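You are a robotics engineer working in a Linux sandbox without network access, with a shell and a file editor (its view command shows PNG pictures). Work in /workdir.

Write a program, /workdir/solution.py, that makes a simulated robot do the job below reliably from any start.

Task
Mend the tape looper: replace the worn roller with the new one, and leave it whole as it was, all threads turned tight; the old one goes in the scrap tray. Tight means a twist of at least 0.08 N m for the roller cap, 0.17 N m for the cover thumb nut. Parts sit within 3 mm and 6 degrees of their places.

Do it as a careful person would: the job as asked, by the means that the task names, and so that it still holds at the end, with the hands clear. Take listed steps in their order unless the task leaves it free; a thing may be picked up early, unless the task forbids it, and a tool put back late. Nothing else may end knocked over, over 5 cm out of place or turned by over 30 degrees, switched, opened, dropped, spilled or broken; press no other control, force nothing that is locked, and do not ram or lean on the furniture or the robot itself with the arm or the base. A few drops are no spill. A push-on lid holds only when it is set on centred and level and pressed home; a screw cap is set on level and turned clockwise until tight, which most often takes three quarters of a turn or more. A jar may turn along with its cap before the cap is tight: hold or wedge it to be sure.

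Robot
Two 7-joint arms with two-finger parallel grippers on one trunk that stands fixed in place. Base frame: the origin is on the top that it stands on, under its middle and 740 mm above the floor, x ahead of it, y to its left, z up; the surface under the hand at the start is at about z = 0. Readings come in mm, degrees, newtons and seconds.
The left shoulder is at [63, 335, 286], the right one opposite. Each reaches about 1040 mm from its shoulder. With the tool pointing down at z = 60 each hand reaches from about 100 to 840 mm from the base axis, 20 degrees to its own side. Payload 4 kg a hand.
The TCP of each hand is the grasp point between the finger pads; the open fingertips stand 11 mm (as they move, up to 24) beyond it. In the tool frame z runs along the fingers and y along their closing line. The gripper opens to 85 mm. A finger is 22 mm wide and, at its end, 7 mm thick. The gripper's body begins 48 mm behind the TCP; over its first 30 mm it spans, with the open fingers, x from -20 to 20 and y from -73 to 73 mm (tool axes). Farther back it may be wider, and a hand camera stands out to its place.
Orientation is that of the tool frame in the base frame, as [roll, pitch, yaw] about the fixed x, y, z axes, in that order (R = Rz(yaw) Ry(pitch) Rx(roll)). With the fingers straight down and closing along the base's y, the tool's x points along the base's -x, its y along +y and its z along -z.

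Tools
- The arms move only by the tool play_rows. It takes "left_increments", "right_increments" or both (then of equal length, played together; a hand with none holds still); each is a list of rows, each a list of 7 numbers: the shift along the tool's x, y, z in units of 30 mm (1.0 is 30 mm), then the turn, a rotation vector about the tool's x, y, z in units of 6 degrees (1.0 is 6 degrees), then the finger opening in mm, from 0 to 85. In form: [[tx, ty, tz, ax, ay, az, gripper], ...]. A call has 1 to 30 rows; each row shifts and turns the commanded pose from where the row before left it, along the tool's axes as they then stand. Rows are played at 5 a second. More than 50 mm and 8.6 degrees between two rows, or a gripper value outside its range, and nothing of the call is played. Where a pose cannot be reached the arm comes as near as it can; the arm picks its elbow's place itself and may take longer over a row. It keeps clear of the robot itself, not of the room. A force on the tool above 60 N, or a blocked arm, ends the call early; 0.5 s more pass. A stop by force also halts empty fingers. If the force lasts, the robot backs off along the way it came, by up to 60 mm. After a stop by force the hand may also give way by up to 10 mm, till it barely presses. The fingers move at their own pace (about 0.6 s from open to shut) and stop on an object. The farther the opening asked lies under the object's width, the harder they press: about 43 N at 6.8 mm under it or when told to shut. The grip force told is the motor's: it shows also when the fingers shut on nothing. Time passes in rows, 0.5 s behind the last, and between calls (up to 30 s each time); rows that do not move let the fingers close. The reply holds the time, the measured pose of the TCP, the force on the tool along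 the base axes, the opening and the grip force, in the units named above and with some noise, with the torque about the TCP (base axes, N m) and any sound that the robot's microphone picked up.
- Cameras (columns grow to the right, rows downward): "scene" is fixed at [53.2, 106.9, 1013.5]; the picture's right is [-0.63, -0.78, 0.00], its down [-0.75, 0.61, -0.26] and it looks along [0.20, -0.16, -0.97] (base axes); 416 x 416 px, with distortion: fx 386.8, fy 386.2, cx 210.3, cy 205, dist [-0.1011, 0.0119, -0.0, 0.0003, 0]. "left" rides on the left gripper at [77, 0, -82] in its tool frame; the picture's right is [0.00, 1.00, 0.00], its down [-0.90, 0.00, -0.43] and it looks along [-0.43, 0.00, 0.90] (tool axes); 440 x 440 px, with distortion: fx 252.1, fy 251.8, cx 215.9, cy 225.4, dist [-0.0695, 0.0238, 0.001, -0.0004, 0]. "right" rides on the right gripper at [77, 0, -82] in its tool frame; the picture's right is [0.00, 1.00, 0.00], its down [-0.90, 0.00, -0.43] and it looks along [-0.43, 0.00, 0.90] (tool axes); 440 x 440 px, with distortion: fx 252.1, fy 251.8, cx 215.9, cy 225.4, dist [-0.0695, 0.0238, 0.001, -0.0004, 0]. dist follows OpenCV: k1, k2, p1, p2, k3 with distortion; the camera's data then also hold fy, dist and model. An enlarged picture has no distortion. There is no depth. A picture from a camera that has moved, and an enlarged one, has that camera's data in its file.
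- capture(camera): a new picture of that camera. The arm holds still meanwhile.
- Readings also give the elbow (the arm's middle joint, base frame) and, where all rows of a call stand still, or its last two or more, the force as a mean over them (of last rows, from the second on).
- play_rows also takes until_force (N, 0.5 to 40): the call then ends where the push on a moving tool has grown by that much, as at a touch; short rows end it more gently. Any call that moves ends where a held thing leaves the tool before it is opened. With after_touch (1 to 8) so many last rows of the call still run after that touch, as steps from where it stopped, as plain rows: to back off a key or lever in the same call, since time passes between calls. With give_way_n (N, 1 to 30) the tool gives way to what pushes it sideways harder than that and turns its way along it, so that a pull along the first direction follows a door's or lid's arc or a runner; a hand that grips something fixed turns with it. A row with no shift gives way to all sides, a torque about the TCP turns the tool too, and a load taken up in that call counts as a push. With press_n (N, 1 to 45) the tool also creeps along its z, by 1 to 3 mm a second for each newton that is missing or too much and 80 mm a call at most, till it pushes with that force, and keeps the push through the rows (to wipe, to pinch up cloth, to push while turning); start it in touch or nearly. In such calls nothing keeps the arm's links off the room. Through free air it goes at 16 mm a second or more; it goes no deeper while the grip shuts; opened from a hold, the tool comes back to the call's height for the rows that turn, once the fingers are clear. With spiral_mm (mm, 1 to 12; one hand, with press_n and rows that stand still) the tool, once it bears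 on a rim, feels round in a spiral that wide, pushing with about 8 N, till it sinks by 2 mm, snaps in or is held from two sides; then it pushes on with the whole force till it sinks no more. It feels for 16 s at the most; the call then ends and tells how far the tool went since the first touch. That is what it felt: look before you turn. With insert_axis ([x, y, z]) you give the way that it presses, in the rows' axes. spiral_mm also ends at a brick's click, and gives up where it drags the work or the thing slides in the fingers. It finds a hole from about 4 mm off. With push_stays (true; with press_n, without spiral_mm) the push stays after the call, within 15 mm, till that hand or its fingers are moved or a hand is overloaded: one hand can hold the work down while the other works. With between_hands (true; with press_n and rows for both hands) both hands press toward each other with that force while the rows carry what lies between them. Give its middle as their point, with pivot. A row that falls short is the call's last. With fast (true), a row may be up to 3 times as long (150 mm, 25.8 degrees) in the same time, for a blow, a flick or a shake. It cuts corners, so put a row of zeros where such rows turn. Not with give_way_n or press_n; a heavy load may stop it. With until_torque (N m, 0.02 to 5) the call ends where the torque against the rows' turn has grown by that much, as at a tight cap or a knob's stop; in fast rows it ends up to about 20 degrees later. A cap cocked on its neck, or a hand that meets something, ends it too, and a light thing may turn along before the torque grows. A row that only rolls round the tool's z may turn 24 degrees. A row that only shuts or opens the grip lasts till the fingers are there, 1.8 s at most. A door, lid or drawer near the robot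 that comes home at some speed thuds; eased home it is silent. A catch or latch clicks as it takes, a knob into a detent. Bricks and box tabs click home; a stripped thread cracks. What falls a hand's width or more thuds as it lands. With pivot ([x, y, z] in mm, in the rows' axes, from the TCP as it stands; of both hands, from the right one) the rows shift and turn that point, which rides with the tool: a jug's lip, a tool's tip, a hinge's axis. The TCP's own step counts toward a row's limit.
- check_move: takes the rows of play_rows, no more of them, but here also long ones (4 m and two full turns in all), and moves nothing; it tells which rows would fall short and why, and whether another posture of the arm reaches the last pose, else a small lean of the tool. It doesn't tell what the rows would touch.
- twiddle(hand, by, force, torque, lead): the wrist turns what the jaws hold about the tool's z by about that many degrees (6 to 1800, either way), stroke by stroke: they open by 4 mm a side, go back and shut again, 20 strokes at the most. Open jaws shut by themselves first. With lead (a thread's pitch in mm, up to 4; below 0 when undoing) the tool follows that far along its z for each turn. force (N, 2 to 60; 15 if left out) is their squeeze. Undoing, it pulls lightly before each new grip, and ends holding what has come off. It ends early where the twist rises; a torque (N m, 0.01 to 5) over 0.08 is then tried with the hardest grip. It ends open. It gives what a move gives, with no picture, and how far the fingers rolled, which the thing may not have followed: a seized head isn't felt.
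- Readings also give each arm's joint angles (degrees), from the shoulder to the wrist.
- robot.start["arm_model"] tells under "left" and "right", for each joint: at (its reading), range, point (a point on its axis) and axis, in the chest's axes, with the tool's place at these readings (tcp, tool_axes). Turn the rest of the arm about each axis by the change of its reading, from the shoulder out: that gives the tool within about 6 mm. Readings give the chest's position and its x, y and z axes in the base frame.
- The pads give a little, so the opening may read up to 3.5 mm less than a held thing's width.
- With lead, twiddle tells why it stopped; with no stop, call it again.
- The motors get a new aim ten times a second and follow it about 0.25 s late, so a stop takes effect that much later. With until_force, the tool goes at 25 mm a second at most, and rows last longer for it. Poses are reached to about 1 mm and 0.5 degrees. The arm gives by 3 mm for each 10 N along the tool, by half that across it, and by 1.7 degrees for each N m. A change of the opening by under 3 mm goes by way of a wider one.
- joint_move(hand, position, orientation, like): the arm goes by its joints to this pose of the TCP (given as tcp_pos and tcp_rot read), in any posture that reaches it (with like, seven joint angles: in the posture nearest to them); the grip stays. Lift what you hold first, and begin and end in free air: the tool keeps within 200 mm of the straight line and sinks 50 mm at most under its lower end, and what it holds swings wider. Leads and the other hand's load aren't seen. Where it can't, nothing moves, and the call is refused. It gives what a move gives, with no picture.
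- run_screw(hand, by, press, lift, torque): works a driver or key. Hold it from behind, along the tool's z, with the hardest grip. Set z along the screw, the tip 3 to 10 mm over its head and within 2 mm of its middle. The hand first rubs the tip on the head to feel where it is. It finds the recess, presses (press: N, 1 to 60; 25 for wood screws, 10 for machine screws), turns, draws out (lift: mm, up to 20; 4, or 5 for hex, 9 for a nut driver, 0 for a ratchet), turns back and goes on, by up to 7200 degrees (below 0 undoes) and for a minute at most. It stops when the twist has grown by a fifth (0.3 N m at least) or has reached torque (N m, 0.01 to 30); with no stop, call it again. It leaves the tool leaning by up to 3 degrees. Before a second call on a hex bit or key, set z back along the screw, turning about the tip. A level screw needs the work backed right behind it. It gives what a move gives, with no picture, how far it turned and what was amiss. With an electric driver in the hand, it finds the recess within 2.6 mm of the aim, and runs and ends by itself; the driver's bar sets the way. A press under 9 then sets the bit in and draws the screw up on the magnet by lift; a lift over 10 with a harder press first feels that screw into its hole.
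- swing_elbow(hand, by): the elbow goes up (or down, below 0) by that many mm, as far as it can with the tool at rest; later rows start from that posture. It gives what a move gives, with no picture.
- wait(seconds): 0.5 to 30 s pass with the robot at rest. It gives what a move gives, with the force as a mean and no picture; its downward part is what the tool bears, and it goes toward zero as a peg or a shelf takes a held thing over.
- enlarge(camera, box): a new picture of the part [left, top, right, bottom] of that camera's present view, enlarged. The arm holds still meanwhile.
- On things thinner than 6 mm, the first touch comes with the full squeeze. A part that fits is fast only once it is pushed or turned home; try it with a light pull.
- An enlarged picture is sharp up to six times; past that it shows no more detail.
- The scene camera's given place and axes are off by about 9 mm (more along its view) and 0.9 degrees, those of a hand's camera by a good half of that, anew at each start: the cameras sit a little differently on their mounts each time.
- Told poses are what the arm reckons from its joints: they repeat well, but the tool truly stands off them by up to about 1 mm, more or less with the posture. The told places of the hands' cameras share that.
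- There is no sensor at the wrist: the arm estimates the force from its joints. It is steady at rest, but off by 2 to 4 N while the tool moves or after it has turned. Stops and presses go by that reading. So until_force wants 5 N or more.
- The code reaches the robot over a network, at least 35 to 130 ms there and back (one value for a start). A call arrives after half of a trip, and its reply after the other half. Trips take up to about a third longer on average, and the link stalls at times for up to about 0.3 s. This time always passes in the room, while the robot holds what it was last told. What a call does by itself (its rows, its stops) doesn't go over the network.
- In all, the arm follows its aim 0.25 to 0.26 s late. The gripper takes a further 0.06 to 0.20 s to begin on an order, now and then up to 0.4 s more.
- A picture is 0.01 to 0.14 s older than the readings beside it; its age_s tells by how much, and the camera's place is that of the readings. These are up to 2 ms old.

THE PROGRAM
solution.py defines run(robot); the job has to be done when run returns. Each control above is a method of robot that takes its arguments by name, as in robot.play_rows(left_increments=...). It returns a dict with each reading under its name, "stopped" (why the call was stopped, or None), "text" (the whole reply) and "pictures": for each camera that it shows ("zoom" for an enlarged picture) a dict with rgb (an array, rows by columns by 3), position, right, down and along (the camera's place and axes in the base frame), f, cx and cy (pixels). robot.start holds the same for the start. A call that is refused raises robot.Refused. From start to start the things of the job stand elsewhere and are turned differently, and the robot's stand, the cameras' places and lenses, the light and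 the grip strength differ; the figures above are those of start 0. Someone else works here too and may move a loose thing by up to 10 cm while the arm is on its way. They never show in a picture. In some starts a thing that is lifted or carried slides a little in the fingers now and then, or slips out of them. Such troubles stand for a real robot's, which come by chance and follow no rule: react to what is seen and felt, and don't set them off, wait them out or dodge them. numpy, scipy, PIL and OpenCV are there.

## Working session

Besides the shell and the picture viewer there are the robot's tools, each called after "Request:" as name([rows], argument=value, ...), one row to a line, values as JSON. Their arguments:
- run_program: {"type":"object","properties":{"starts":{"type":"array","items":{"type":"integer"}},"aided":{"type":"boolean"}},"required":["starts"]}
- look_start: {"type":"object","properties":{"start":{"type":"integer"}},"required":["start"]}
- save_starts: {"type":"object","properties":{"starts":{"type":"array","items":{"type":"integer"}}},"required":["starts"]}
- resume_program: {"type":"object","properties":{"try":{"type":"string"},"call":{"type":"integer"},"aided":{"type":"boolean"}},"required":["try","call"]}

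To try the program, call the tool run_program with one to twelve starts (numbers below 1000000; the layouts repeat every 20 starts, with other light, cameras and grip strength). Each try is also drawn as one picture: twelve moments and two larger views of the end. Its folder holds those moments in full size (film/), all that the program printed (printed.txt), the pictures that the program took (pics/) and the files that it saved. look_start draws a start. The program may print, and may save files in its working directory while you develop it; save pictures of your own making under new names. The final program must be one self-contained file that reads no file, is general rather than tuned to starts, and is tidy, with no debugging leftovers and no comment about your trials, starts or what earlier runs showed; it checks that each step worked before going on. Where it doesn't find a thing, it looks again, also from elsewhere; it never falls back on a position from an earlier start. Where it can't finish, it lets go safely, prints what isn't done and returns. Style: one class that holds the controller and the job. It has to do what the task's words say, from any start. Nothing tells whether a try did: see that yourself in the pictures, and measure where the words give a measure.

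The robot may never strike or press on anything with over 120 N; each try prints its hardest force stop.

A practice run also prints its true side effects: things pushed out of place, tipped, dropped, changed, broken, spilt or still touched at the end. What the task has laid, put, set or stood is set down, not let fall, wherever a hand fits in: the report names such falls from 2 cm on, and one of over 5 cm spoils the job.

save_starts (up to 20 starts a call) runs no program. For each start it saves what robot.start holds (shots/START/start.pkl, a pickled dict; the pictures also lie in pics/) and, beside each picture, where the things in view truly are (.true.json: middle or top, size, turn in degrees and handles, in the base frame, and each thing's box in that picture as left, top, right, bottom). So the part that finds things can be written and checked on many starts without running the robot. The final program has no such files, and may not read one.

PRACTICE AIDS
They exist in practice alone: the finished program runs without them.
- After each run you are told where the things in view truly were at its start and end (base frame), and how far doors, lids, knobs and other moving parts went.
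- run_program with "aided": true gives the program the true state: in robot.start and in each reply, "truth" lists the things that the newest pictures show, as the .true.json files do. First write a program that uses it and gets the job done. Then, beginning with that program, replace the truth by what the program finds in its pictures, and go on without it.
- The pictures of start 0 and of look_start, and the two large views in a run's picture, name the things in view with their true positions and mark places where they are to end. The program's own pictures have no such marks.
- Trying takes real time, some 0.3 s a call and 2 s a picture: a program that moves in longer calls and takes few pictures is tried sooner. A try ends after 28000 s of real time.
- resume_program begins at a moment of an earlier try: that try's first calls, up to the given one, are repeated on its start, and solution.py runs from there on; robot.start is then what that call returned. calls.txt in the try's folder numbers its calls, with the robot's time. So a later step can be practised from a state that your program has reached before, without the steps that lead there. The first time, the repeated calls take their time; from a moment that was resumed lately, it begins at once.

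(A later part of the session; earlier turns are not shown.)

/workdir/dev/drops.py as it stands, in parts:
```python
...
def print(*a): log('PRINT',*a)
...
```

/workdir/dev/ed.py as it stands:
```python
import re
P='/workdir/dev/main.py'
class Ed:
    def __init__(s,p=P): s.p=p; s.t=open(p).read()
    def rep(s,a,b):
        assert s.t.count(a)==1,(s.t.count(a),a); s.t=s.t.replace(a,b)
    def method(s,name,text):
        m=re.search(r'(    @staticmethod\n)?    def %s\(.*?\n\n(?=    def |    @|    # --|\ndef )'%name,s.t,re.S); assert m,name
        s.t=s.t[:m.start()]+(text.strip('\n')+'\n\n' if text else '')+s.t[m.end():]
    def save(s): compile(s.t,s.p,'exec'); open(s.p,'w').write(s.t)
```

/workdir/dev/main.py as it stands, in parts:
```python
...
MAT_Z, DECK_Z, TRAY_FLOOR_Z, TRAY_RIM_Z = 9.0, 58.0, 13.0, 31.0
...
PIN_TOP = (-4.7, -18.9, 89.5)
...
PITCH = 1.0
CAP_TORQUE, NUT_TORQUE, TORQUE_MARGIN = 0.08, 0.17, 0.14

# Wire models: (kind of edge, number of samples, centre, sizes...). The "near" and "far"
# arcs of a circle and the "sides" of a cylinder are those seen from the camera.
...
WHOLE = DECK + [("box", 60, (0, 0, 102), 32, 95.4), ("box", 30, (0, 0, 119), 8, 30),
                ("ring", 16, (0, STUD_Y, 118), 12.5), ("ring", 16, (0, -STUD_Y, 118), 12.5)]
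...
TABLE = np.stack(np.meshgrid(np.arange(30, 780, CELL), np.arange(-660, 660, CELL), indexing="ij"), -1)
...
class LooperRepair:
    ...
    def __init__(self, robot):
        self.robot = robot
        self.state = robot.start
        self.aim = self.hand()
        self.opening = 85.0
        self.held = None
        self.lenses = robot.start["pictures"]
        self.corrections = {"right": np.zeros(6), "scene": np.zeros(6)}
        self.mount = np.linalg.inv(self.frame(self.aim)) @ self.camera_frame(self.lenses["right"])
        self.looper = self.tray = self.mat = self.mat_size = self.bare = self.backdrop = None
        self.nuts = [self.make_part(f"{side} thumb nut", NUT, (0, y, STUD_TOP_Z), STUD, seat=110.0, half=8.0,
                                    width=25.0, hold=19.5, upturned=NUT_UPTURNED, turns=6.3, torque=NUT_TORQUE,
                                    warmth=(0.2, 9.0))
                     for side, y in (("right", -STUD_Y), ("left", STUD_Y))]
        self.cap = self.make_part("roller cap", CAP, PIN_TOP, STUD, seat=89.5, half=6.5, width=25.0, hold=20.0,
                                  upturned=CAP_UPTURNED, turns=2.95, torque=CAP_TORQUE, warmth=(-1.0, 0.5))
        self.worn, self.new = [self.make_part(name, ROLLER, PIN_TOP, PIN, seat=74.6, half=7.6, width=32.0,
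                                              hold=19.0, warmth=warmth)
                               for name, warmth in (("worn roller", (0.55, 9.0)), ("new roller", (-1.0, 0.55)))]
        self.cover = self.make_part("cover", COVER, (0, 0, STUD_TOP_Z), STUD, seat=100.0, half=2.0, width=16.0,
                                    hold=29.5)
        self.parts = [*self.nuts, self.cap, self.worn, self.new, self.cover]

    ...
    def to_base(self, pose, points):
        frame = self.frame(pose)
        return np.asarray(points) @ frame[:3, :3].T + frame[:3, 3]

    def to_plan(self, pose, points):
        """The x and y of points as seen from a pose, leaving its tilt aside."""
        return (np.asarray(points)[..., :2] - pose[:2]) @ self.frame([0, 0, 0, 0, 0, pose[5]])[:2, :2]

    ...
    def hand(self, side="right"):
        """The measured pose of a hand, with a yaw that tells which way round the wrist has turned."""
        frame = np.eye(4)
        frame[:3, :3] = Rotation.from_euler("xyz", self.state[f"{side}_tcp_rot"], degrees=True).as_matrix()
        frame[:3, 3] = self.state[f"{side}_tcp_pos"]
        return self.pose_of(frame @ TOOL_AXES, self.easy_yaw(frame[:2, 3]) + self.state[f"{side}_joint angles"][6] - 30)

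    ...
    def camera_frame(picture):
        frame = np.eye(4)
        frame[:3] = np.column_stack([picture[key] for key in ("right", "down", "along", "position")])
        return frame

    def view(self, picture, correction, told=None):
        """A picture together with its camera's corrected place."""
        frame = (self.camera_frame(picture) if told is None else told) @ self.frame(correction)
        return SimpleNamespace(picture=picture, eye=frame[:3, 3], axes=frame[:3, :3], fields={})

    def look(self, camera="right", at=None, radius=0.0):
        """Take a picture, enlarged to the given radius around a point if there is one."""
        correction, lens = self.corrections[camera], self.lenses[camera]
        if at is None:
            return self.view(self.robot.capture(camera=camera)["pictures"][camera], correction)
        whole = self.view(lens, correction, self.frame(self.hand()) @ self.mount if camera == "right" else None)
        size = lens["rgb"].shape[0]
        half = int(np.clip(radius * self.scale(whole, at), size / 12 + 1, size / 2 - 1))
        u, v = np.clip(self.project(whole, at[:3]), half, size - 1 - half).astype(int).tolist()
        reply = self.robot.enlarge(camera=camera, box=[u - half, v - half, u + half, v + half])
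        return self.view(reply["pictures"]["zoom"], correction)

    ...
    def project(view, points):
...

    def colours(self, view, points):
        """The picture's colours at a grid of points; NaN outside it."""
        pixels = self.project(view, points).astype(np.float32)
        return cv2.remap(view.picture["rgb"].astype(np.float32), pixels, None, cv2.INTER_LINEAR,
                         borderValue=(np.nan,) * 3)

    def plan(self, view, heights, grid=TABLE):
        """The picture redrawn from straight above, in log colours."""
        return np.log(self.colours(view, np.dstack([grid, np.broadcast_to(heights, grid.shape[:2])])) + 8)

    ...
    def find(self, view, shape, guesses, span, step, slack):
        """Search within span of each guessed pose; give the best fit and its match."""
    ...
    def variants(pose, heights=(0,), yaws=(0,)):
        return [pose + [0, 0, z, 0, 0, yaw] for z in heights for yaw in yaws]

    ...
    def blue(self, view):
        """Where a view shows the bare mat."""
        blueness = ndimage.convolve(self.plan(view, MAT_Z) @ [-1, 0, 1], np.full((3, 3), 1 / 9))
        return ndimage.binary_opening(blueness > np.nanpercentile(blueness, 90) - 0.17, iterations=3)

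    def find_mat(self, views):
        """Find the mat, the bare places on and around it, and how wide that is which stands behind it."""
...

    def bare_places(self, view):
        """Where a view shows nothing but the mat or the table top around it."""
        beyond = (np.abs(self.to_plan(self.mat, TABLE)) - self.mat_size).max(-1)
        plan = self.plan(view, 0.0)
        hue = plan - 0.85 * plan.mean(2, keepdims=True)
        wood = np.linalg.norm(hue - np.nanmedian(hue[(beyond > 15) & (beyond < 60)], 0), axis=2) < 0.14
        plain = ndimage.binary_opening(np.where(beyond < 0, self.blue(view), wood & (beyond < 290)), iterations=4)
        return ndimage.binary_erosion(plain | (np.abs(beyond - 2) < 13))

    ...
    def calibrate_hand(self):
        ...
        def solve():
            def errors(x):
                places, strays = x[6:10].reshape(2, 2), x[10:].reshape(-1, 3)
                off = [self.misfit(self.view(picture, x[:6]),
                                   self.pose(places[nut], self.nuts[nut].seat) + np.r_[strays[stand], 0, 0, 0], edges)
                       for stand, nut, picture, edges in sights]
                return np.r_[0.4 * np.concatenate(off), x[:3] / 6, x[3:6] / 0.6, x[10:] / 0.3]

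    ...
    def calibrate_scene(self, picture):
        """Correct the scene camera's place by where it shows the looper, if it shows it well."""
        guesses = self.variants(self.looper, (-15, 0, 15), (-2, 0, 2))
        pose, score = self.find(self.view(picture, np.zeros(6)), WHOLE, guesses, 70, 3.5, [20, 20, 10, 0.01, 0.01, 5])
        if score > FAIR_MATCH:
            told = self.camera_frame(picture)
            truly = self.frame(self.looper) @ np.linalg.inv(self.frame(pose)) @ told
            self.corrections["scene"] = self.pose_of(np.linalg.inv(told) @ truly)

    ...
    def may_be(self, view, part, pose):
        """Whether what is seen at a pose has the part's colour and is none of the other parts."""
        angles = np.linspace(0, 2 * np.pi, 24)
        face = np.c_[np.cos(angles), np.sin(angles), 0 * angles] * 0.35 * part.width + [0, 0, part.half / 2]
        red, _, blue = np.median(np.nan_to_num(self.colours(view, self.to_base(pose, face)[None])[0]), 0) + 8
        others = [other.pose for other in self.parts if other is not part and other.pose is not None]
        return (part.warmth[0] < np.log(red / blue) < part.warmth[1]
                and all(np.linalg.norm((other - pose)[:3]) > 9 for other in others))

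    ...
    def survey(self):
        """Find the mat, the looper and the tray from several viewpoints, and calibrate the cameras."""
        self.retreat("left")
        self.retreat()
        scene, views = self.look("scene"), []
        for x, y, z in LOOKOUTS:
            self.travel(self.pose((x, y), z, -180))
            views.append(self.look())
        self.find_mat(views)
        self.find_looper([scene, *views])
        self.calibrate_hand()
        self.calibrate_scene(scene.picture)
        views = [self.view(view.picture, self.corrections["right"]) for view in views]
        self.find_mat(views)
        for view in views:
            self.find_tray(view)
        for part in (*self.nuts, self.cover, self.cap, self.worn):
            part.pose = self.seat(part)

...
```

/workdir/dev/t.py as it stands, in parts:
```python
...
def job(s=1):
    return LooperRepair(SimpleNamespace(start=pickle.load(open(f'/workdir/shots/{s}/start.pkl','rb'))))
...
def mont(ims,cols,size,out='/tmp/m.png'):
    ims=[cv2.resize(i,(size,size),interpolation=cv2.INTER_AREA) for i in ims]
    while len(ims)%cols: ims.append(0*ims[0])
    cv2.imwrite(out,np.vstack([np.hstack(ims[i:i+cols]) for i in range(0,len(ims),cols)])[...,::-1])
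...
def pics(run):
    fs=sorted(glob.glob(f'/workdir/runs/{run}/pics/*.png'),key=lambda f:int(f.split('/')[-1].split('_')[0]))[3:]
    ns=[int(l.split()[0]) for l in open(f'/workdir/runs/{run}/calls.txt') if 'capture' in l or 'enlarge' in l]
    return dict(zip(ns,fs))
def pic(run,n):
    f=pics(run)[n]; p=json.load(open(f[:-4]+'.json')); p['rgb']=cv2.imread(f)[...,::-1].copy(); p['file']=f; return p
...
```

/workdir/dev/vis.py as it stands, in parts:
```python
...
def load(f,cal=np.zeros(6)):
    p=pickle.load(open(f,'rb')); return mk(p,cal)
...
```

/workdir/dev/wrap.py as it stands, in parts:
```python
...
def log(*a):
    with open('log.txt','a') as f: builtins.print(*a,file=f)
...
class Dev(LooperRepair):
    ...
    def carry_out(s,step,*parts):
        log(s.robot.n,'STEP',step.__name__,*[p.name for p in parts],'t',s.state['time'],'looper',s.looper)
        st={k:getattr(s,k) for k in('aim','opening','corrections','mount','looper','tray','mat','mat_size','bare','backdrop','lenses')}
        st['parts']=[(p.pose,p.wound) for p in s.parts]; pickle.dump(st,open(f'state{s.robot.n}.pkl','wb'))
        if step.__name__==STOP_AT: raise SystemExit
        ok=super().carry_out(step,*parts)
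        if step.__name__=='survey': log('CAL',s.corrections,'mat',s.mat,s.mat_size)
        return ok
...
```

Request:
run_program(starts=[77,78,79,80,81,82,83,84,85,86,87,88])

```text
start 77: the program ran to its end; ended at 1055 s after 572 calls; force stops 0; side effects: none; picture: runs/033_start77/film.png
truly, at the start (base frame, mm): new roller middle [263.0, -211.0, 17.0], turned -17.0 degrees; roller cover middle [220.0, -27.0, 109.0], turned -90.0 degrees; cover thumb nut middle [220.0, 52.0, 110.0], turned -90.0 degrees; cover thumb nut middle [220.0, -105.0, 110.0], turned -90.0 degrees; scrap tray top [355.0, 250.0, 13.0], turned -90.0 degrees; tape looper leaflet middle [563.0, -20.0, 133.0], turned -90.0 degrees; tape looper middle [260.0, -20.0, 61.0], turned -90.0 degrees; scrap tray middle [355.0, 250.0, 20.0], turned -90.0 degrees; repair project board middle [290.0, -20.0, 5.0], turned -90.0 degrees
truly, at the end (base frame, mm): new roller middle [214.0, -45.0, 75.0], turned -67.0 degrees; roller cover middle [219.0, -27.0, 109.0], turned -90.0 degrees; cover thumb nut middle [219.0, 52.0, 110.0], turned 17.0 degrees; cover thumb nut middle [219.0, -105.0, 110.0], turned 10.0 degrees; worn roller middle [353.0, 251.0, 21.0], turned -131.0 degrees; scrap tray top [355.0, 250.0, 13.0], turned -90.0 degrees
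The tape looper is mended.

start 78: the program ran to its end; ended at 1059 s after 577 calls; force stops 0; side effects: none; picture: runs/033_start78/film.png
truly, at the start (base frame, mm): new roller middle [148.0, -244.0, 17.0], turned -11.0 degrees; roller cover middle [220.0, -27.0, 109.0], turned -90.0 degrees; cover thumb nut middle [220.0, 52.0, 110.0], turned -90.0 degrees; cover thumb nut middle [220.0, -105.0, 110.0], turned -90.0 degrees; scrap tray top [355.0, 250.0, 13.0], turned -90.0 degrees; tape looper leaflet middle [563.0, -20.0, 133.0], turned -90.0 degrees; tape looper middle [260.0, -20.0, 61.0], turned -90.0 degrees; repair project board middle [290.0, -20.0, 5.0], turned -90.0 degrees; scrap tray middle [355.0, 250.0, 20.0], turned -90.0 degrees
truly, at the end (base frame, mm): roller cover middle [220.0, -25.0, 109.0], turned -90.0 degrees; cover thumb nut middle [220.0, 53.0, 110.0], turned 16.0 degrees; cover thumb nut middle [219.0, -104.0, 110.0], turned -6.0 degrees; worn roller middle [354.0, 250.0, 21.0], turned -132.0 degrees; scrap tray top [355.0, 250.0, 13.0], turned -90.0 degrees
The tape looper is mended.

start 79: the program ran to its end; ended at 990 s after 562 calls; force stops 0; side effects: none; picture: runs/033_start79/film.png
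truly, at the start (base frame, mm): new roller middle [262.0, -230.0, 17.0], turned -109.0 degrees; roller cover middle [220.0, -27.0, 109.0], turned -90.0 degrees; cover thumb nut middle [220.0, 52.0, 110.0], turned -90.0 degrees; cover thumb nut middle [220.0, -105.0, 110.0], turned -90.0 degrees; scrap tray top [355.0, 250.0, 13.0], turned -90.0 degrees; tape looper leaflet middle [570.0, -6.0, 133.0], turned -89.0 degrees; scrap tray middle [355.0, 250.0, 20.0], turned -90.0 degrees; tape looper middle [260.0, -20.0, 61.0], turned -90.0 degrees; repair project board middle [290.0, -20.0, 5.0], turned -90.0 degrees
truly, at the end (base frame, mm): roller cover middle [220.0, -28.0, 109.0], turned -90.0 degrees; cover thumb nut middle [220.0, 51.0, 110.0], turned 20.0 degrees; cover thumb nut middle [221.0, -106.0, 110.0], turned 17.0 degrees; worn roller middle [356.0, 249.0, 21.0], turned -42.0 degrees; scrap tray top [355.0, 250.0, 13.0], turned -90.0 degrees
The tape looper is mended.

start 80: the program ran to its end; ended at 1080 s after 595 calls; force stops 0; side effects: none; picture: runs/033_start80/film.png
truly, at the start (base frame, mm): new roller middle [243.0, -247.0, 17.0], turned -175.0 degrees; roller cover middle [270.0, 24.0, 109.0], turned -90.0 degrees; cover thumb nut middle [270.0, 102.0, 110.0], turned -90.0 degrees; cover thumb nut middle [270.0, -55.0, 110.0], turned -90.0 degrees; worn roller middle [265.0, 5.0, 75.0], turned -90.0 degrees; scrap tray top [405.0, 300.0, 13.0], turned -90.0 degrees; tape looper leaflet middle [616.0, 8.0, 133.0], turned -90.0 degrees; tape looper middle [310.0, 30.0, 61.0], turned -90.0 degrees; repair project board middle [340.0, 30.0, 5.0], turned -90.0 degrees; scrap tray middle [405.0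, 300.0, 20.0], turned -90.0 degrees
truly, at the end (base frame, mm): new roller middle [265.0, 6.0, 75.0], turned -120.0 degrees; roller cover middle [271.0, 25.0, 109.0], turned -90.0 degrees; cover thumb nut middle [271.0, 103.0, 110.0], turned 15.0 degrees; cover thumb nut middle [270.0, -54.0, 110.0], turned 6.0 degrees; worn roller middle [403.0, 303.0, 21.0], turned -133.0 degrees; scrap tray top [405.0, 300.0, 13.0], turned -90.0 degrees
The tape looper is mended.

start 81: the program ran to its end; ended at 1096 s after 635 calls; force stops 0; side effects: none; picture: runs/033_start81/film.png
truly, at the start (base frame, mm): new roller middle [320.0, -253.0, 17.0], turned 24.0 degrees; roller cover middle [270.0, 23.0, 109.0], turned -90.0 degrees; cover thumb nut middle [270.0, 102.0, 110.0], turned -90.0 degrees; cover thumb nut middle [270.0, -55.0, 110.0], turned -90.0 degrees; scrap tray top [405.0, 300.0, 13.0], turned -90.0 degrees; tape looper leaflet middle [613.0, 30.0, 133.0], turned -90.0 degrees; tape looper middle [310.0, 30.0, 61.0], turned -90.0 degrees; scrap tray middle [405.0, 300.0, 20.0], turned -90.0 degrees; repair project board middle [340.0, 30.0, 5.0], turned -90.0 degrees
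truly, at the end (base frame, mm): roller cover middle [269.0, 24.0, 109.0], turned -91.0 degrees; cover thumb nut middle [271.0, 103.0, 110.0], turned 12.0 degrees; cover thumb nut middle [269.0, -54.0, 110.0], turned -14.0 degrees; worn roller middle [404.0, 302.0, 21.0], turned -133.0 degrees; scrap tray top [405.0, 300.0, 13.0], turned -90.0 degrees
Setback: the fingers did not close on the roller cap.
Setback: the cover has shifted in the fingers.
The tape looper is mended.

start 82: the program ran to its end; ended at 1040 s after 582 calls; force stops 0; side effects: none; picture: runs/033_start82/film.png
truly, at the start (base frame, mm): new roller middle [194.0, -261.0, 17.0], turned -152.0 degrees; roller cover middle [270.0, -27.0, 109.0], turned -90.0 degrees; cover thumb nut middle [270.0, 52.0, 110.0], turned -90.0 degrees; cover thumb nut middle [270.0, -105.0, 110.0], turned -90.0 degrees; scrap tray top [405.0, 250.0, 13.0], turned -90.0 degrees; tape looper leaflet middle [613.0, -20.0, 133.0], turned -90.0 degrees; tape looper middle [310.0, -20.0, 61.0], turned -90.0 degrees; repair project board middle [340.0, -20.0, 5.0], turned -90.0 degrees; scrap tray middle [405.0, 250.0, 20.0], turned -90.0 degrees
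truly, at the end (base frame, mm): roller cover middle [269.0, -29.0, 109.0], turned -90.0 degrees; cover thumb nut middle [268.0, 50.0, 110.0], turned 15.0 degrees; cover thumb nut middle [269.0, -107.0, 110.0], turned 25.0 degrees; worn roller middle [405.0, 249.0, 21.0], turned -135.0 degrees; scrap tray top [405.0, 250.0, 13.0], turned -90.0 degrees
The tape looper is mended.

start 83: the program ran to its end; ended at 1071 s after 607 calls; force stops 0; side effects: none; picture: runs/033_start83/film.png
truly, at the start (base frame, mm): new roller middle [139.0, -146.0, 17.0], turned 134.0 degrees; roller cover middle [220.0, 73.0, 109.0], turned -90.0 degrees; cover thumb nut middle [220.0, 152.0, 110.0], turned -90.0 degrees; cover thumb nut middle [220.0, -5.0, 110.0], turned -90.0 degrees; scrap tray top [355.0, 350.0, 13.0], turned -90.0 degrees; tape looper leaflet middle [563.0, 80.0, 133.0], turned -90.0 degrees; tape looper middle [260.0, 80.0, 61.0], turned -90.0 degrees; scrap tray middle [355.0, 350.0, 20.0], turned -90.0 degrees; repair project board middle [290.0, 80.0, 5.0], turned -90.0 degrees
truly, at the end (base frame, mm): roller cover middle [220.0, 74.0, 109.0], turned -91.0 degrees; cover thumb nut middle [220.0, 152.0, 110.0], turned 17.0 degrees; cover thumb nut middle [219.0, -5.0, 110.0], turned 4.0 degrees; worn roller middle [353.0, 350.0, 21.0], turned -127.0 degrees; scrap tray top [355.0, 350.0, 13.0], turned -90.0 degrees
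Setback: the left thumb nut left the fingers.
The tape looper is mended.

start 84: the program ran to its end; ended at 978 s after 537 calls; force stops 0; side effects: none; picture: runs/033_start84/film.png
truly, at the start (base frame, mm): new roller middle [327.0, -201.0, 17.0], turned 136.0 degrees; roller cover middle [220.0, -27.0, 109.0], turned -90.0 degrees; cover thumb nut middle [220.0, 52.0, 110.0], turned -90.0 degrees; cover thumb nut middle [220.0, -105.0, 110.0], turned -90.0 degrees; scrap tray top [355.0, 250.0, 13.0], turned -90.0 degrees; scrap tray middle [355.0, 250.0, 20.0], turned -90.0 degrees; tape looper leaflet middle [572.0, 24.0, 133.0], turned -91.0 degrees; tape looper middle [260.0, -20.0, 61.0], turned -90.0 degrees; repair project board middle [290.0, -20.0, 5.0], turned -90.0 degrees
truly, at the end (base frame, mm): roller cover middle [220.0, -26.0, 109.0], turned -90.0 degrees; cover thumb nut middle [220.0, 53.0, 110.0], turned 17.0 degrees; cover thumb nut middle [220.0, -104.0, 110.0], turned -8.0 degrees; worn roller middle [353.0, 250.0, 21.0], turned -132.0 degrees; scrap tray top [355.0, 250.0, 13.0], turned -90.0 degrees
The tape looper is mended.

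start 85: the program ran to its end; ended at 987 s after 544 calls; force stops 0; side effects: none; picture: runs/033_start85/film.png
truly, at the start (base frame, mm): new roller middle [299.0, -225.0, 17.0], turned -49.0 degrees; roller cover middle [220.0, -27.0, 109.0], turned -90.0 degrees; cover thumb nut middle [220.0, 52.0, 110.0], turned -90.0 degrees; cover thumb nut middle [220.0, -105.0, 110.0], turned -90.0 degrees; scrap tray top [355.0, 250.0, 13.0], turned -90.0 degrees; tape looper leaflet middle [563.0, -20.0, 133.0], turned -90.0 degrees; scrap tray middle [355.0, 250.0, 20.0], turned -90.0 degrees; tape looper middle [260.0, -20.0, 61.0], turned -90.0 degrees; repair project board middle [290.0, -20.0, 5.0], turned -90.0 degrees
truly, at the end (base frame, mm): roller cover middle [219.0, -28.0, 109.0], turned -90.0 degrees; cover thumb nut middle [219.0, 51.0, 110.0], turned -19.0 degrees; cover thumb nut middle [220.0, -106.0, 110.0], turned -6.0 degrees; worn roller middle [355.0, 251.0, 21.0], turned -42.0 degrees; scrap tray top [355.0, 250.0, 13.0], turned -90.0 degrees
The tape looper is mended.

start 86: the program ran to its end; ended at 1470 s after 792 calls; force stops 0; side effects: none; picture: runs/033_start86/film.png
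truly, at the start (base frame, mm): new roller middle [289.0, -159.0, 17.0], turned -144.0 degrees; roller cover middle [270.0, 73.0, 109.0], turned -90.0 degrees; cover thumb nut middle [270.0, 152.0, 110.0], turned -90.0 degrees; cover thumb nut middle [270.0, -5.0, 110.0], turned -90.0 degrees; scrap tray top [405.0, 350.0, 13.0], turned -90.0 degrees; tape looper middle [310.0, 80.0, 61.0], turned -90.0 degrees; repair project board middle [340.0, 80.0, 5.0], turned -90.0 degrees; tape looper leaflet middle [617.0, 72.0, 133.0], turned -89.0 degrees; scrap tray middle [405.0, 350.0, 20.0], turned -90.0 degrees
truly, at the end (base frame, mm): new roller middle [289.0, -159.0, 17.0], turned -144.0 degrees; roller cover middle [426.0, -177.0, 20.0], turned -90.0 degrees; roller cap middle [265.0, 54.0, 89.0], turned -90.0 degrees; cover thumb nut middle [256.0, 270.0, 17.0], turned -70.0 degrees; cover thumb nut middle [355.0, -168.0, 17.0], turned -105.0 degrees; worn roller middle [265.0, 54.0, 75.0], turned -90.0 degrees; scrap tray top [405.0, 350.0, 13.0], turned -90.0 degrees
Setback: the roller cap was not found where the hand can get at it.
Setback: the roller cap was not found where the hand can get at it.
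Setback: the roller cap was not found where the hand can get at it.
Setback: the roller cap was not found where the hand can get at it.
Not done: take off the roller cap; put the worn roller in the scrap tray; fit the new roller; screw the roller cap tight; put the cover back; screw the right thumb nut tight; screw the left thumb nut tight; see that the worn roller is still in the tray.

start 87: the program ran to its end; ended at 1037 s after 598 calls; force stops 0; side effects: none; picture: runs/033_start87/film.png
truly, at the start (base frame, mm): new roller middle [189.0, -242.0, 17.0], turned 137.0 degrees; roller cover middle [220.0, -27.0, 109.0], turned -90.0 degrees; cover thumb nut middle [220.0, 52.0, 110.0], turned -90.0 degrees; cover thumb nut middle [220.0, -105.0, 110.0], turned -90.0 degrees; scrap tray top [355.0, 250.0, 13.0], turned -90.0 degrees; tape looper leaflet middle [570.0, -10.0, 133.0], turned -91.0 degrees; scrap tray middle [355.0, 250.0, 20.0], turned -90.0 degrees; tape looper middle [260.0, -20.0, 61.0], turned -90.0 degrees; repair project board middle [290.0, -20.0, 5.0], turned -90.0 degrees
truly, at the end (base frame, mm): roller cover middle [220.0, -27.0, 109.0], turned -90.0 degrees; cover thumb nut middle [219.0, 52.0, 110.0], turned 13.0 degrees; cover thumb nut middle [219.0, -105.0, 110.0], turned 13.0 degrees; worn roller middle [354.0, 249.0, 21.0], turned -131.0 degrees; scrap tray top [355.0, 250.0, 13.0], turned -90.0 degrees
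Setback: the cover left the fingers.
The tape looper is mended.

start 88: the program ran to its end; ended at 1014 s after 593 calls; force stops 0; side effects: none; picture: runs/033_start88/film.png
truly, at the start (base frame, mm): new roller middle [170.0, -157.0, 15.0], turned -29.0 degrees; roller cover middle [270.0, -77.0, 109.0], turned -90.0 degrees; cover thumb nut middle [270.0, 2.0, 110.0], turned -90.0 degrees; cover thumb nut middle [270.0, -155.0, 110.0], turned -90.0 degrees; scrap tray top [405.0, 200.0, 13.0], turned -90.0 degrees; tape looper leaflet middle [613.0, -70.0, 133.0], turned -90.0 degrees; scrap tray middle [405.0, 200.0, 20.0], turned -90.0 degrees; tape looper middle [310.0, -70.0, 61.0], turned -90.0 degrees; repair project board middle [340.0, -70.0, 5.0], turned -90.0 degrees
truly, at the end (base frame, mm): roller cover middle [270.0, -76.0, 109.0], turned -90.0 degrees; cover thumb nut middle [269.0, 3.0, 110.0], turned 32.0 degrees; cover thumb nut middle [270.0, -154.0, 110.0], turned 11.0 degrees; worn roller middle [407.0, 200.0, 21.0], turned -48.0 degrees; scrap tray top [405.0, 200.0, 13.0], turned -90.0 degrees
The tape looper is mended.
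```

```bash
cd /workdir/dev; cat > a_tmp.py <<'E'
from t import *
run='033_start86'; P=pics(run); ns=[n for n in P if n>190][:20]; print(ns)
ims=[]
for n in ns:
    im=pic(run,n)['rgb'].copy(); cv2.putText(im,str(n),(4,26),0,1,(255,0,255),2); ims.append(im)
mont(ims,5,330)
E
python a_tmp.py; awk '$1>=195 && $1<=250' ../runs/033_start86/calls.txt | awk '{printf "%s:%s ", $1,substr($4,1,5)}'
```

```text
[199, 202, 203, 204, 205, 206, 207, 208, 209, 215, 218, 219, 220, 221, 222, 223, 228, 234, 237, 239]
195:check 196:play_ 197:play_ 198:play_ 199:enlar 200:play_ 201:play_ 202:captu 203:captu 204:enlar 205:enlar 206:enlar 207:enlar 208:enlar 209:enlar 210:check 211:check 212:play_ 213:play_ 214:play_ 215:enlar 216:play_ 217:joint 218:captu 219:enlar 220:enlar 221:enlar 222:enlar 223:enlar 224:check 225:check 226:play_ 227:play_ 228:enlar 229:check 230:check 231:play_ 232:play_ 233:play_ 234:enlar 235:play_ 236:play_ 237:enlar 238:play_ 239:enlar 240:play_ 241:enlar 242:check 243:play_ 244:captu 245:enlar 246:enlar 247:enlar 248:enlar 249:enlar 250:check 
```

View /tmp/m.png

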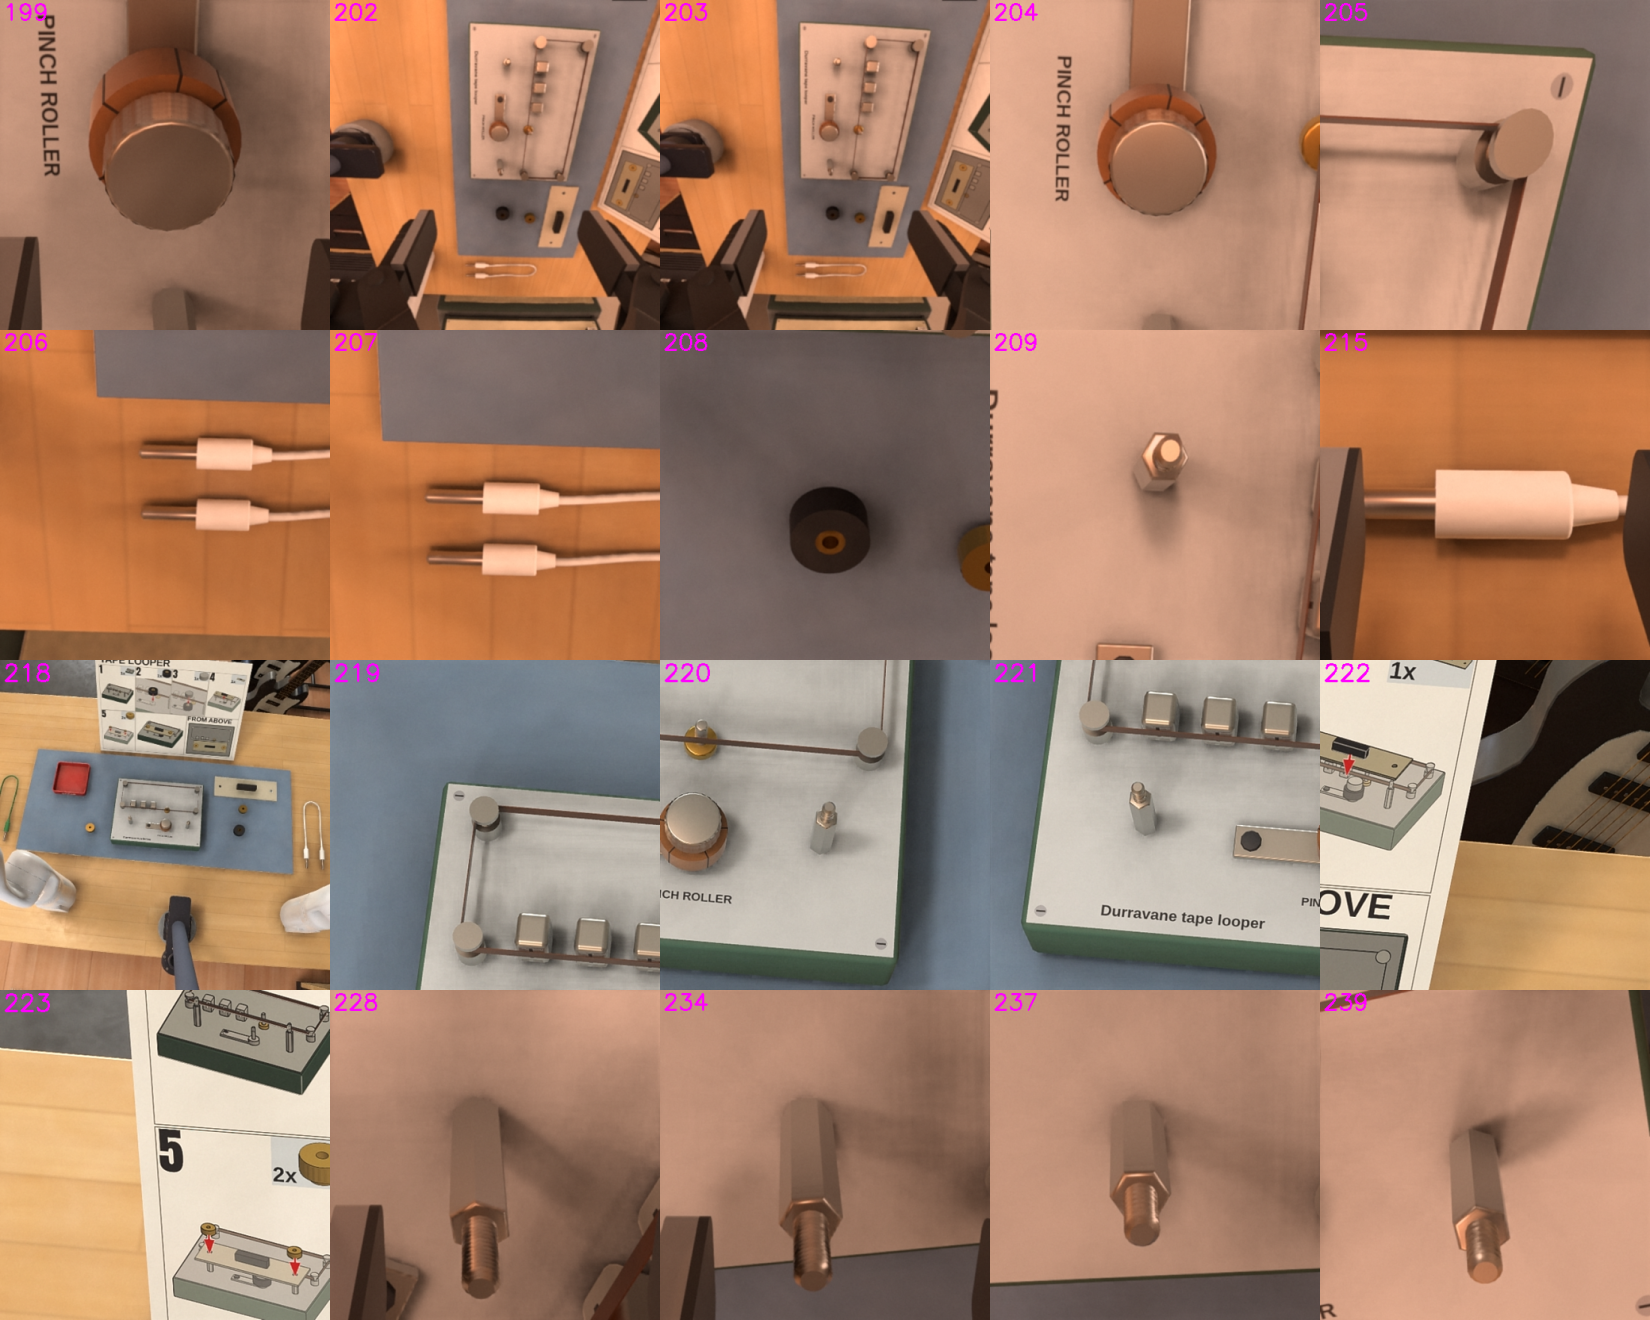

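```bash
cd /workdir/dev; cat > a_tmp.py <<'E'
from t import *
import warnings; warnings.simplefilter('ignore')
j=job(1)
def mathue(p,mat):
    v=j.view(p,np.zeros(6)); pl=j.plan(v,MAT_Z); m=j.blue(v)&(np.abs(TABLE-mat)<[150,385]).all(-1)
    c=np.nanmedian(pl[m],0); return c-c.mean(),c.mean()
H=[]
for d in sorted(glob.glob('/workdir/shots/*')):
    st=pickle.load(open(d+'/start.pkl','rb')); tr=json.load(open(d+'/pics/000_scene.true.json')); tr=tr if isinstance(tr,list) else [v for v in tr.values() if isinstance(v,list)][0]
    mat=[t['centre'][:2] for t in tr if 'board' in t['name']][0]
    for c in('scene','right','left'): H.append(mathue(st['pictures'][c],mat)[0])
H=np.array(H); print(np.nanmedian(H,0),np.nanstd(H,0),np.nanpercentile(H[:,0]-H[:,2],[0,5,25,50,75,95,100]))
for s in range(77,89):
    run=f'033_start{s}'; P=pics(run); ns=sorted(P)
    tr=json.load(open(f'/workdir/shots/{s%20}/pics/000_scene.true.json')); tr=tr if isinstance(tr,list) else [v for v in tr.values() if isinstance(v,list)][0]
    g=lambda k:[np.array(t['centre']) for t in tr if k in t['name'] and 'centre' in t][0]
    h,l=mathue(pic(run,ns[2]),g('board')[:2]); out={}
    pin=g('roller cover')[:2]+PIN_TOP[:2]
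    for n in ns:
        if 'zoom' not in P[n]: continue
        p=json.load(open(P[n][:-4]+'.json')); e,a=np.array(p['position']),np.array(p['along'])
        for name,xy,z,zc,r in(('cap',pin,96,233.5,.13),('worn',pin,82,217.6,.15),('new',g('new')[:2],24,160,.15),('nut',g('nut')[:2],118,253.5,.13)):
            if name not in out and abs(e[2]-zc)<7.5 and np.linalg.norm(e[:2]-xy)<95 and n>(150 if name in('cap','worn') else 35):
                im=pic(run,n)['rgb']; N=len(im); t=np.linspace(0,6.28,24)
                c=np.median(im[(N*(.55+r*np.sin(t))).astype(int),(N*(.5+r*np.cos(t))).astype(int)],0)+8; out[name]=(n,np.log(c[0]/c[2]))
    print(s,'mat %.2f'%(h[0]-h[2]),' '.join('%s@%d %.2f/%.2f'%(k,n,w,w-h[0]+h[2]) for k,(n,w) in sorted(out.items())))
E
python a_tmp.py
```

```text
Traceback (most recent call last):
  File "/workdir/dev/a_tmp.py", line 9, in <module>
    st=pickle.load(open(d+'/start.pkl','rb')); tr=json.load(open(d+'/pics/000_scene.true.json')); tr=tr if isinstance(tr,list) else [v for v in tr.values() if isinstance(v,list)][0]
                   ~~~~^^^^^^^^^^^^^^^^^^^^^
FileNotFoundError: [Errno 2] No such file or directory: '/workdir/shots/1000/start.pkl'
```

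```bash
cd /workdir/dev; sed -i "s|for d in sorted(glob.glob('/workdir/shots/\*')):|for d in [f[:-10] for f in glob.glob('/workdir/shots/*/start.pkl')]:|" a_tmp.py; python a_tmp.py
```

```text
[-0.13  0.01  0.13] [0.03 0.01 0.03] [-0.36 -0.32 -0.29 -0.26 -0.22 -0.17 -0.11]
77 mat -0.23 cap@194 0.19/0.42 new@275 0.09/0.32 nut@47 1.02/1.25 worn@238 0.94/1.17
78 mat -0.19 cap@202 0.24/0.42 nut@49 1.07/1.26 worn@246 0.91/1.10
79 mat -0.25 cap@192 0.15/0.40 nut@47 0.95/1.19 worn@233 0.84/1.08
80 mat -0.15 cap@211 0.27/0.41 nut@55 1.13/1.28 worn@256 1.02/1.17
81 mat -0.23 cap@201 0.17/0.40 new@42 0.03/0.26 nut@47 1.00/1.23 worn@243 0.91/1.14
82 mat -0.26 cap@196 0.16/0.42 nut@49 1.01/1.27 worn@239 0.87/1.14
83 mat -0.24 cap@220 0.18/0.43 nut@47 1.03/1.28 worn@261 0.92/1.17
84 mat -0.23 cap@196 0.12/0.35 new@42 0.08/0.31 nut@47 0.93/1.16 worn@240 0.86/1.09
85 mat -0.18 cap@199 0.25/0.42 new@42 0.11/0.29 nut@47 1.10/1.28 worn@242 0.99/1.16
86 mat 0.17 cap@199 0.60/0.43 new@43 0.51/0.33 nut@48 1.43/1.26 worn@234 0.47/0.30
87 mat -0.28 cap@201 0.16/0.44 nut@49 0.99/1.27 worn@242 0.85/1.13
88 mat -0.21 cap@204 0.16/0.37 new@42 0.10/0.31 nut@57 0.98/1.19 worn@247 0.81/1.02
```

```bash
cd /workdir/dev; cat > e_tmp.py <<'E'
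from ed import *
e=Ed()
e.rep("""CAP_TORQUE, NUT_TORQUE, TORQUE_MARGIN = 0.08, 0.17, 0.14
""","""CAP_TORQUE, NUT_TORQUE, TORQUE_MARGIN = 0.08, 0.17, 0.14
MAT_HUE = (-0.12, 0.0, 0.12)
""")
e.rep("""        self.corrections = {"right": np.zeros(6), "scene": np.zeros(6)}
""","""        self.corrections = {"right": np.zeros(6), "scene": np.zeros(6)}
        self.casts = {"right": np.zeros(3), "scene": np.zeros(3)}
""")
e.method("view",'''
    def view(self, camera, picture, correction=None, told=None):
        """A picture together with its camera's corrected place."""
        told = self.camera_frame(picture) if told is None else told
        frame = told @ self.frame(self.corrections[camera] if correction is None else correction)
        return SimpleNamespace(camera=camera, picture=picture, eye=frame[:3, 3], axes=frame[:3, :3], fields={})
''')
e.rep("""        correction, lens = self.corrections[camera], self.lenses[camera]
        if at is None:
            return self.view(self.robot.capture(camera=camera)["pictures"][camera], correction)
        whole = self.view(lens, correction, self.frame(self.hand()) @ self.mount if camera == "right" else None)
""","""        if at is None:
            return self.view(camera, self.robot.capture(camera=camera)["pictures"][camera])
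        lens = self.lenses[camera]
        whole = self.view(camera, lens, told=self.frame(self.hand()) @ self.mount if camera == "right" else None)
""")
e.rep("""self.view(reply["pictures"]["zoom"], correction)""","""self.view(camera, reply["pictures"]["zoom"])""")
e.method("colours",'''
    def colours(self, view, points):
        """The picture's log colours at a grid of points, less its camera's colour cast; NaN outside it."""
        pixels = self.project(view, points).astype(np.float32)
        image = view.picture["rgb"].astype(np.float32)
        rgb = cv2.remap(image, pixels, None, cv2.INTER_LINEAR, borderValue=(np.nan,) * 3)
        return np.log(rgb + 8) - self.casts[view.camera]
''')
e.rep("""np.log(self.colours(view, np.dstack([grid, np.broadcast_to(heights, grid.shape[:2])])) + 8)""","""self.colours(view, np.dstack([grid, np.broadcast_to(heights, grid.shape[:2])]))""")
e.rep("""self.to_base(pose, face)[None])[0]), 0) + 8""","""self.to_base(pose, face)[None])[0]), 0)""")
e.rep("""part.warmth[0] < np.log(red / blue) < part.warmth[1]""","""part.warmth[0] < red - blue < part.warmth[1]""")
e.rep("self.view(picture, x[:6])",'self.view("right", picture, x[:6])')
e.rep("""        guesses = self.variants(self.looper, (-15, 0, 15), (-2, 0, 2))
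        pose, score = self.find(self.view(picture, np.zeros(6)), WHOLE, guesses, 70, 3.5, [20, 20, 10, 0.01, 0.01, 5])
""","""        view, guesses = self.view("scene", picture, np.zeros(6)), self.variants(self.looper, (-15, 0, 15), (-2, 0, 2))
        pose, score = self.find(view, WHOLE, guesses, 70, 3.5, [20, 20, 10, 0.01, 0.01, 5])
""")
e.rep("""        views = [self.view(view.picture, self.corrections["right"]) for view in views]
        self.find_mat(views)
""","""        views = [self.view("right", view.picture) for view in views]
        self.find_mat(views)
        self.balance_colours(views)
        self.balance_colours([scene])
""")
e.rep('''    def bare_places(self, view):''','''    def balance_colours(self, views):
        """Measure a camera's colour cast from its views of the bare mat."""
        on_mat = (np.abs(self.to_plan(self.mat, TABLE)) < self.mat_size).all(-1)
        hue = np.nanmedian(np.vstack([self.plan(view, MAT_Z)[on_mat & self.bare] for view in views]), 0)
        self.casts[views[0].camera] += np.nan_to_num(hue - hue.mean() - MAT_HUE)

    def bare_places(self, view):''')
e.save()
E
python e_tmp.py; rm e_tmp.py; awk 'length>120' main.py; grep -n "self.view(\|self.colours(" main.py | cut -c1-130; sed -i "s/'corrections','mount'/'corrections','casts','mount'/; s/log('CAL',s.corrections,/log('CAL',s.casts,s.corrections,/" wrap.py
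```

```text
378:            return self.view(camera, self.robot.capture(camera=camera)["pictures"][camera])
380:        whole = self.view(camera, lens, told=self.frame(self.hand()) @ self.mount if camera == "right" else None)
385:        return self.view(camera, reply["pictures"]["zoom"])
415:        return self.colours(view, np.dstack([grid, np.broadcast_to(heights, grid.shape[:2])]))
680:                off = [self.misfit(self.view("right", picture, x[:6]),
715:        view, guesses = self.view("scene", picture, np.zeros(6)), self.variants(self.looper, (-15, 0, 15), (-2, 0, 2))
757:        red, _, blue = np.median(np.nan_to_num(self.colours(view, self.to_base(pose, face)[None])[0]), 0)
1261:        views = [self.view("right", view.picture) for view in views]
```

Request:
save_starts(starts=[2000,2001,2002,2003,2004,2005,2006,2007,2008,2009,2010,2011,2012,2013,2014,2015,2016,2017,2018,86])

```text
shots/2000: start.pkl, pics/000_scene.true.json, pics/000_right.true.json, pics/000_left.true.json
shots/2001: start.pkl, pics/000_scene.true.json, pics/000_right.true.json, pics/000_left.true.json
shots/2002: start.pkl, pics/000_scene.true.json, pics/000_right.true.json, pics/000_left.true.json
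shots/2003: start.pkl, pics/000_scene.true.json, pics/000_right.true.json, pics/000_left.true.json
shots/2004: start.pkl, pics/000_scene.true.json, pics/000_right.true.json, pics/000_left.true.json
shots/2005: start.pkl, pics/000_scene.true.json, pics/000_right.true.json, pics/000_left.true.json
shots/2006: start.pkl, pics/000_scene.true.json, pics/000_right.true.json, pics/000_left.true.json
shots/2007: start.pkl, pics/000_scene.true.json, pics/000_right.true.json, pics/000_left.true.json
shots/2008: start.pkl, pics/000_scene.true.json, pics/000_right.true.json, pics/000_left.true.json
shots/2009: start.pkl, pics/000_scene.true.json, pics/000_right.true.json, pics/000_left.true.json
shots/2010: start.pkl, pics/000_scene.true.json, pics/000_right.true.json, pics/000_left.true.json
shots/2011: start.pkl, pics/000_scene.true.json, pics/000_right.true.json, pics/000_left.true.json
shots/2012: start.pkl, pics/000_scene.true.json, pics/000_right.true.json, pics/000_left.true.json
shots/2013: start.pkl, pics/000_scene.true.json, pics/000_right.true.json, pics/000_left.true.json
shots/2014: start.pkl, pics/000_scene.true.json, pics/000_right.true.json, pics/000_left.true.json
shots/2015: start.pkl, pics/000_scene.true.json, pics/000_right.true.json, pics/000_left.true.json
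shots/2016: start.pkl, pics/000_scene.true.json, pics/000_right.true.json, pics/000_left.true.json
shots/2017: start.pkl, pics/000_scene.true.json, pics/000_right.true.json, pics/000_left.true.json
shots/2018: start.pkl, pics/000_scene.true.json, pics/000_right.true.json, pics/000_left.true.json
shots/86: start.pkl, pics/000_scene.true.json, pics/000_right.true.json, pics/000_left.true.json
```

Request:
save_starts(starts=[2020,2021,2022,2023,2024,2025,2026,2027,2028,2029,2030,2031,2032,2033,2034,2035,2036,2037,2038,2039])

```text
shots/2020: start.pkl, pics/000_scene.true.json, pics/000_right.true.json, pics/000_left.true.json
shots/2021: start.pkl, pics/000_scene.true.json, pics/000_right.true.json, pics/000_left.true.json
shots/2022: start.pkl, pics/000_scene.true.json, pics/000_right.true.json, pics/000_left.true.json
shots/2023: start.pkl, pics/000_scene.true.json, pics/000_right.true.json, pics/000_left.true.json
shots/2024: start.pkl, pics/000_scene.true.json, pics/000_right.true.json, pics/000_left.true.json
shots/2025: start.pkl, pics/000_scene.true.json, pics/000_right.true.json, pics/000_left.true.json
shots/2026: start.pkl, pics/000_scene.true.json, pics/000_right.true.json, pics/000_left.true.json
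shots/2027: start.pkl, pics/000_scene.true.json, pics/000_right.true.json, pics/000_left.true.json
shots/2028: start.pkl, pics/000_scene.true.json, pics/000_right.true.json, pics/000_left.true.json
shots/2029: start.pkl, pics/000_scene.true.json, pics/000_right.true.json, pics/000_left.true.json
shots/2030: start.pkl, pics/000_scene.true.json, pics/000_right.true.json, pics/000_left.true.json
shots/2031: start.pkl, pics/000_scene.true.json, pics/000_right.true.json, pics/000_left.true.json
shots/2032: start.pkl, pics/000_scene.true.json, pics/000_right.true.json, pics/000_left.true.json
shots/2033: start.pkl, pics/000_scene.true.json, pics/000_right.true.json, pics/000_left.true.json
shots/2034: start.pkl, pics/000_scene.true.json, pics/000_right.true.json, pics/000_left.true.json
shots/2035: start.pkl, pics/000_scene.true.json, pics/000_right.true.json, pics/000_left.true.json
shots/2036: start.pkl, pics/000_scene.true.json, pics/000_right.true.json, pics/000_left.true.json
shots/2037: start.pkl, pics/000_scene.true.json, pics/000_right.true.json, pics/000_left.true.json
shots/2038: start.pkl, pics/000_scene.true.json, pics/000_right.true.json, pics/000_left.true.json
shots/2039: start.pkl, pics/000_scene.true.json, pics/000_right.true.json, pics/000_left.true.json
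```

Request:
save_starts(starts=[2040,2041,2042,2043,2044,2045,2046,2047,2048,2049,2050,2051,2052,2053,2054,2055,2056,2057,2058,2059])

```text
shots/2040: start.pkl, pics/000_scene.true.json, pics/000_right.true.json, pics/000_left.true.json
shots/2041: start.pkl, pics/000_scene.true.json, pics/000_right.true.json, pics/000_left.true.json
shots/2042: start.pkl, pics/000_scene.true.json, pics/000_right.true.json, pics/000_left.true.json
shots/2043: start.pkl, pics/000_scene.true.json, pics/000_right.true.json, pics/000_left.true.json
shots/2044: start.pkl, pics/000_scene.true.json, pics/000_right.true.json, pics/000_left.true.json
shots/2045: start.pkl, pics/000_scene.true.json, pics/000_right.true.json, pics/000_left.true.json
shots/2046: start.pkl, pics/000_scene.true.json, pics/000_right.true.json, pics/000_left.true.json
shots/2047: start.pkl, pics/000_scene.true.json, pics/000_right.true.json, pics/000_left.true.json
shots/2048: start.pkl, pics/000_scene.true.json, pics/000_right.true.json, pics/000_left.true.json
shots/2049: start.pkl, pics/000_scene.true.json, pics/000_right.true.json, pics/000_left.true.json
shots/2050: start.pkl, pics/000_scene.true.json, pics/000_right.true.json, pics/000_left.true.json
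shots/2051: start.pkl, pics/000_scene.true.json, pics/000_right.true.json, pics/000_left.true.json
shots/2052: start.pkl, pics/000_scene.true.json, pics/000_right.true.json, pics/000_left.true.json
shots/2053: start.pkl, pics/000_scene.true.json, pics/000_right.true.json, pics/000_left.true.json
shots/2054: start.pkl, pics/000_scene.true.json, pics/000_right.true.json, pics/000_left.true.json
shots/2055: start.pkl, pics/000_scene.true.json, pics/000_right.true.json, pics/000_left.true.json
shots/2056: start.pkl, pics/000_scene.true.json, pics/000_right.true.json, pics/000_left.true.json
shots/2057: start.pkl, pics/000_scene.true.json, pics/000_right.true.json, pics/000_left.true.json
shots/2058: start.pkl, pics/000_scene.true.json, pics/000_right.true.json, pics/000_left.true.json
shots/2059: start.pkl, pics/000_scene.true.json, pics/000_right.true.json, pics/000_left.true.json
```

Request:
save_starts(starts=[2060,2061,2062,2063,2064,2065,2066,2067,2068,2069,2070,2071,2072,2073,2074,2075,2076,2077,2078,2079])

```text
shots/2060: start.pkl, pics/000_scene.true.json, pics/000_right.true.json, pics/000_left.true.json
shots/2061: start.pkl, pics/000_scene.true.json, pics/000_right.true.json, pics/000_left.true.json
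shots/2062: start.pkl, pics/000_scene.true.json, pics/000_right.true.json, pics/000_left.true.json
shots/2063: start.pkl, pics/000_scene.true.json, pics/000_right.true.json, pics/000_left.true.json
shots/2064: start.pkl, pics/000_scene.true.json, pics/000_right.true.json, pics/000_left.true.json
shots/2065: start.pkl, pics/000_scene.true.json, pics/000_right.true.json, pics/000_left.true.json
shots/2066: start.pkl, pics/000_scene.true.json, pics/000_right.true.json, pics/000_left.true.json
shots/2067: start.pkl, pics/000_scene.true.json, pics/000_right.true.json, pics/000_left.true.json
shots/2068: start.pkl, pics/000_scene.true.json, pics/000_right.true.json, pics/000_left.true.json
shots/2069: start.pkl, pics/000_scene.true.json, pics/000_right.true.json, pics/000_left.true.json
shots/2070: start.pkl, pics/000_scene.true.json, pics/000_right.true.json, pics/000_left.true.json
shots/2071: start.pkl, pics/000_scene.true.json, pics/000_right.true.json, pics/000_left.true.json
shots/2072: start.pkl, pics/000_scene.true.json, pics/000_right.true.json, pics/000_left.true.json
shots/2073: start.pkl, pics/000_scene.true.json, pics/000_right.true.json, pics/000_left.true.json
shots/2074: start.pkl, pics/000_scene.true.json, pics/000_right.true.json, pics/000_left.true.json
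shots/2075: start.pkl, pics/000_scene.true.json, pics/000_right.true.json, pics/000_left.true.json
shots/2076: start.pkl, pics/000_scene.true.json, pics/000_right.true.json, pics/000_left.true.json
shots/2077: start.pkl, pics/000_scene.true.json, pics/000_right.true.json, pics/000_left.true.json
shots/2078: start.pkl, pics/000_scene.true.json, pics/000_right.true.json, pics/000_left.true.json
shots/2079: start.pkl, pics/000_scene.true.json, pics/000_right.true.json, pics/000_left.true.json
```

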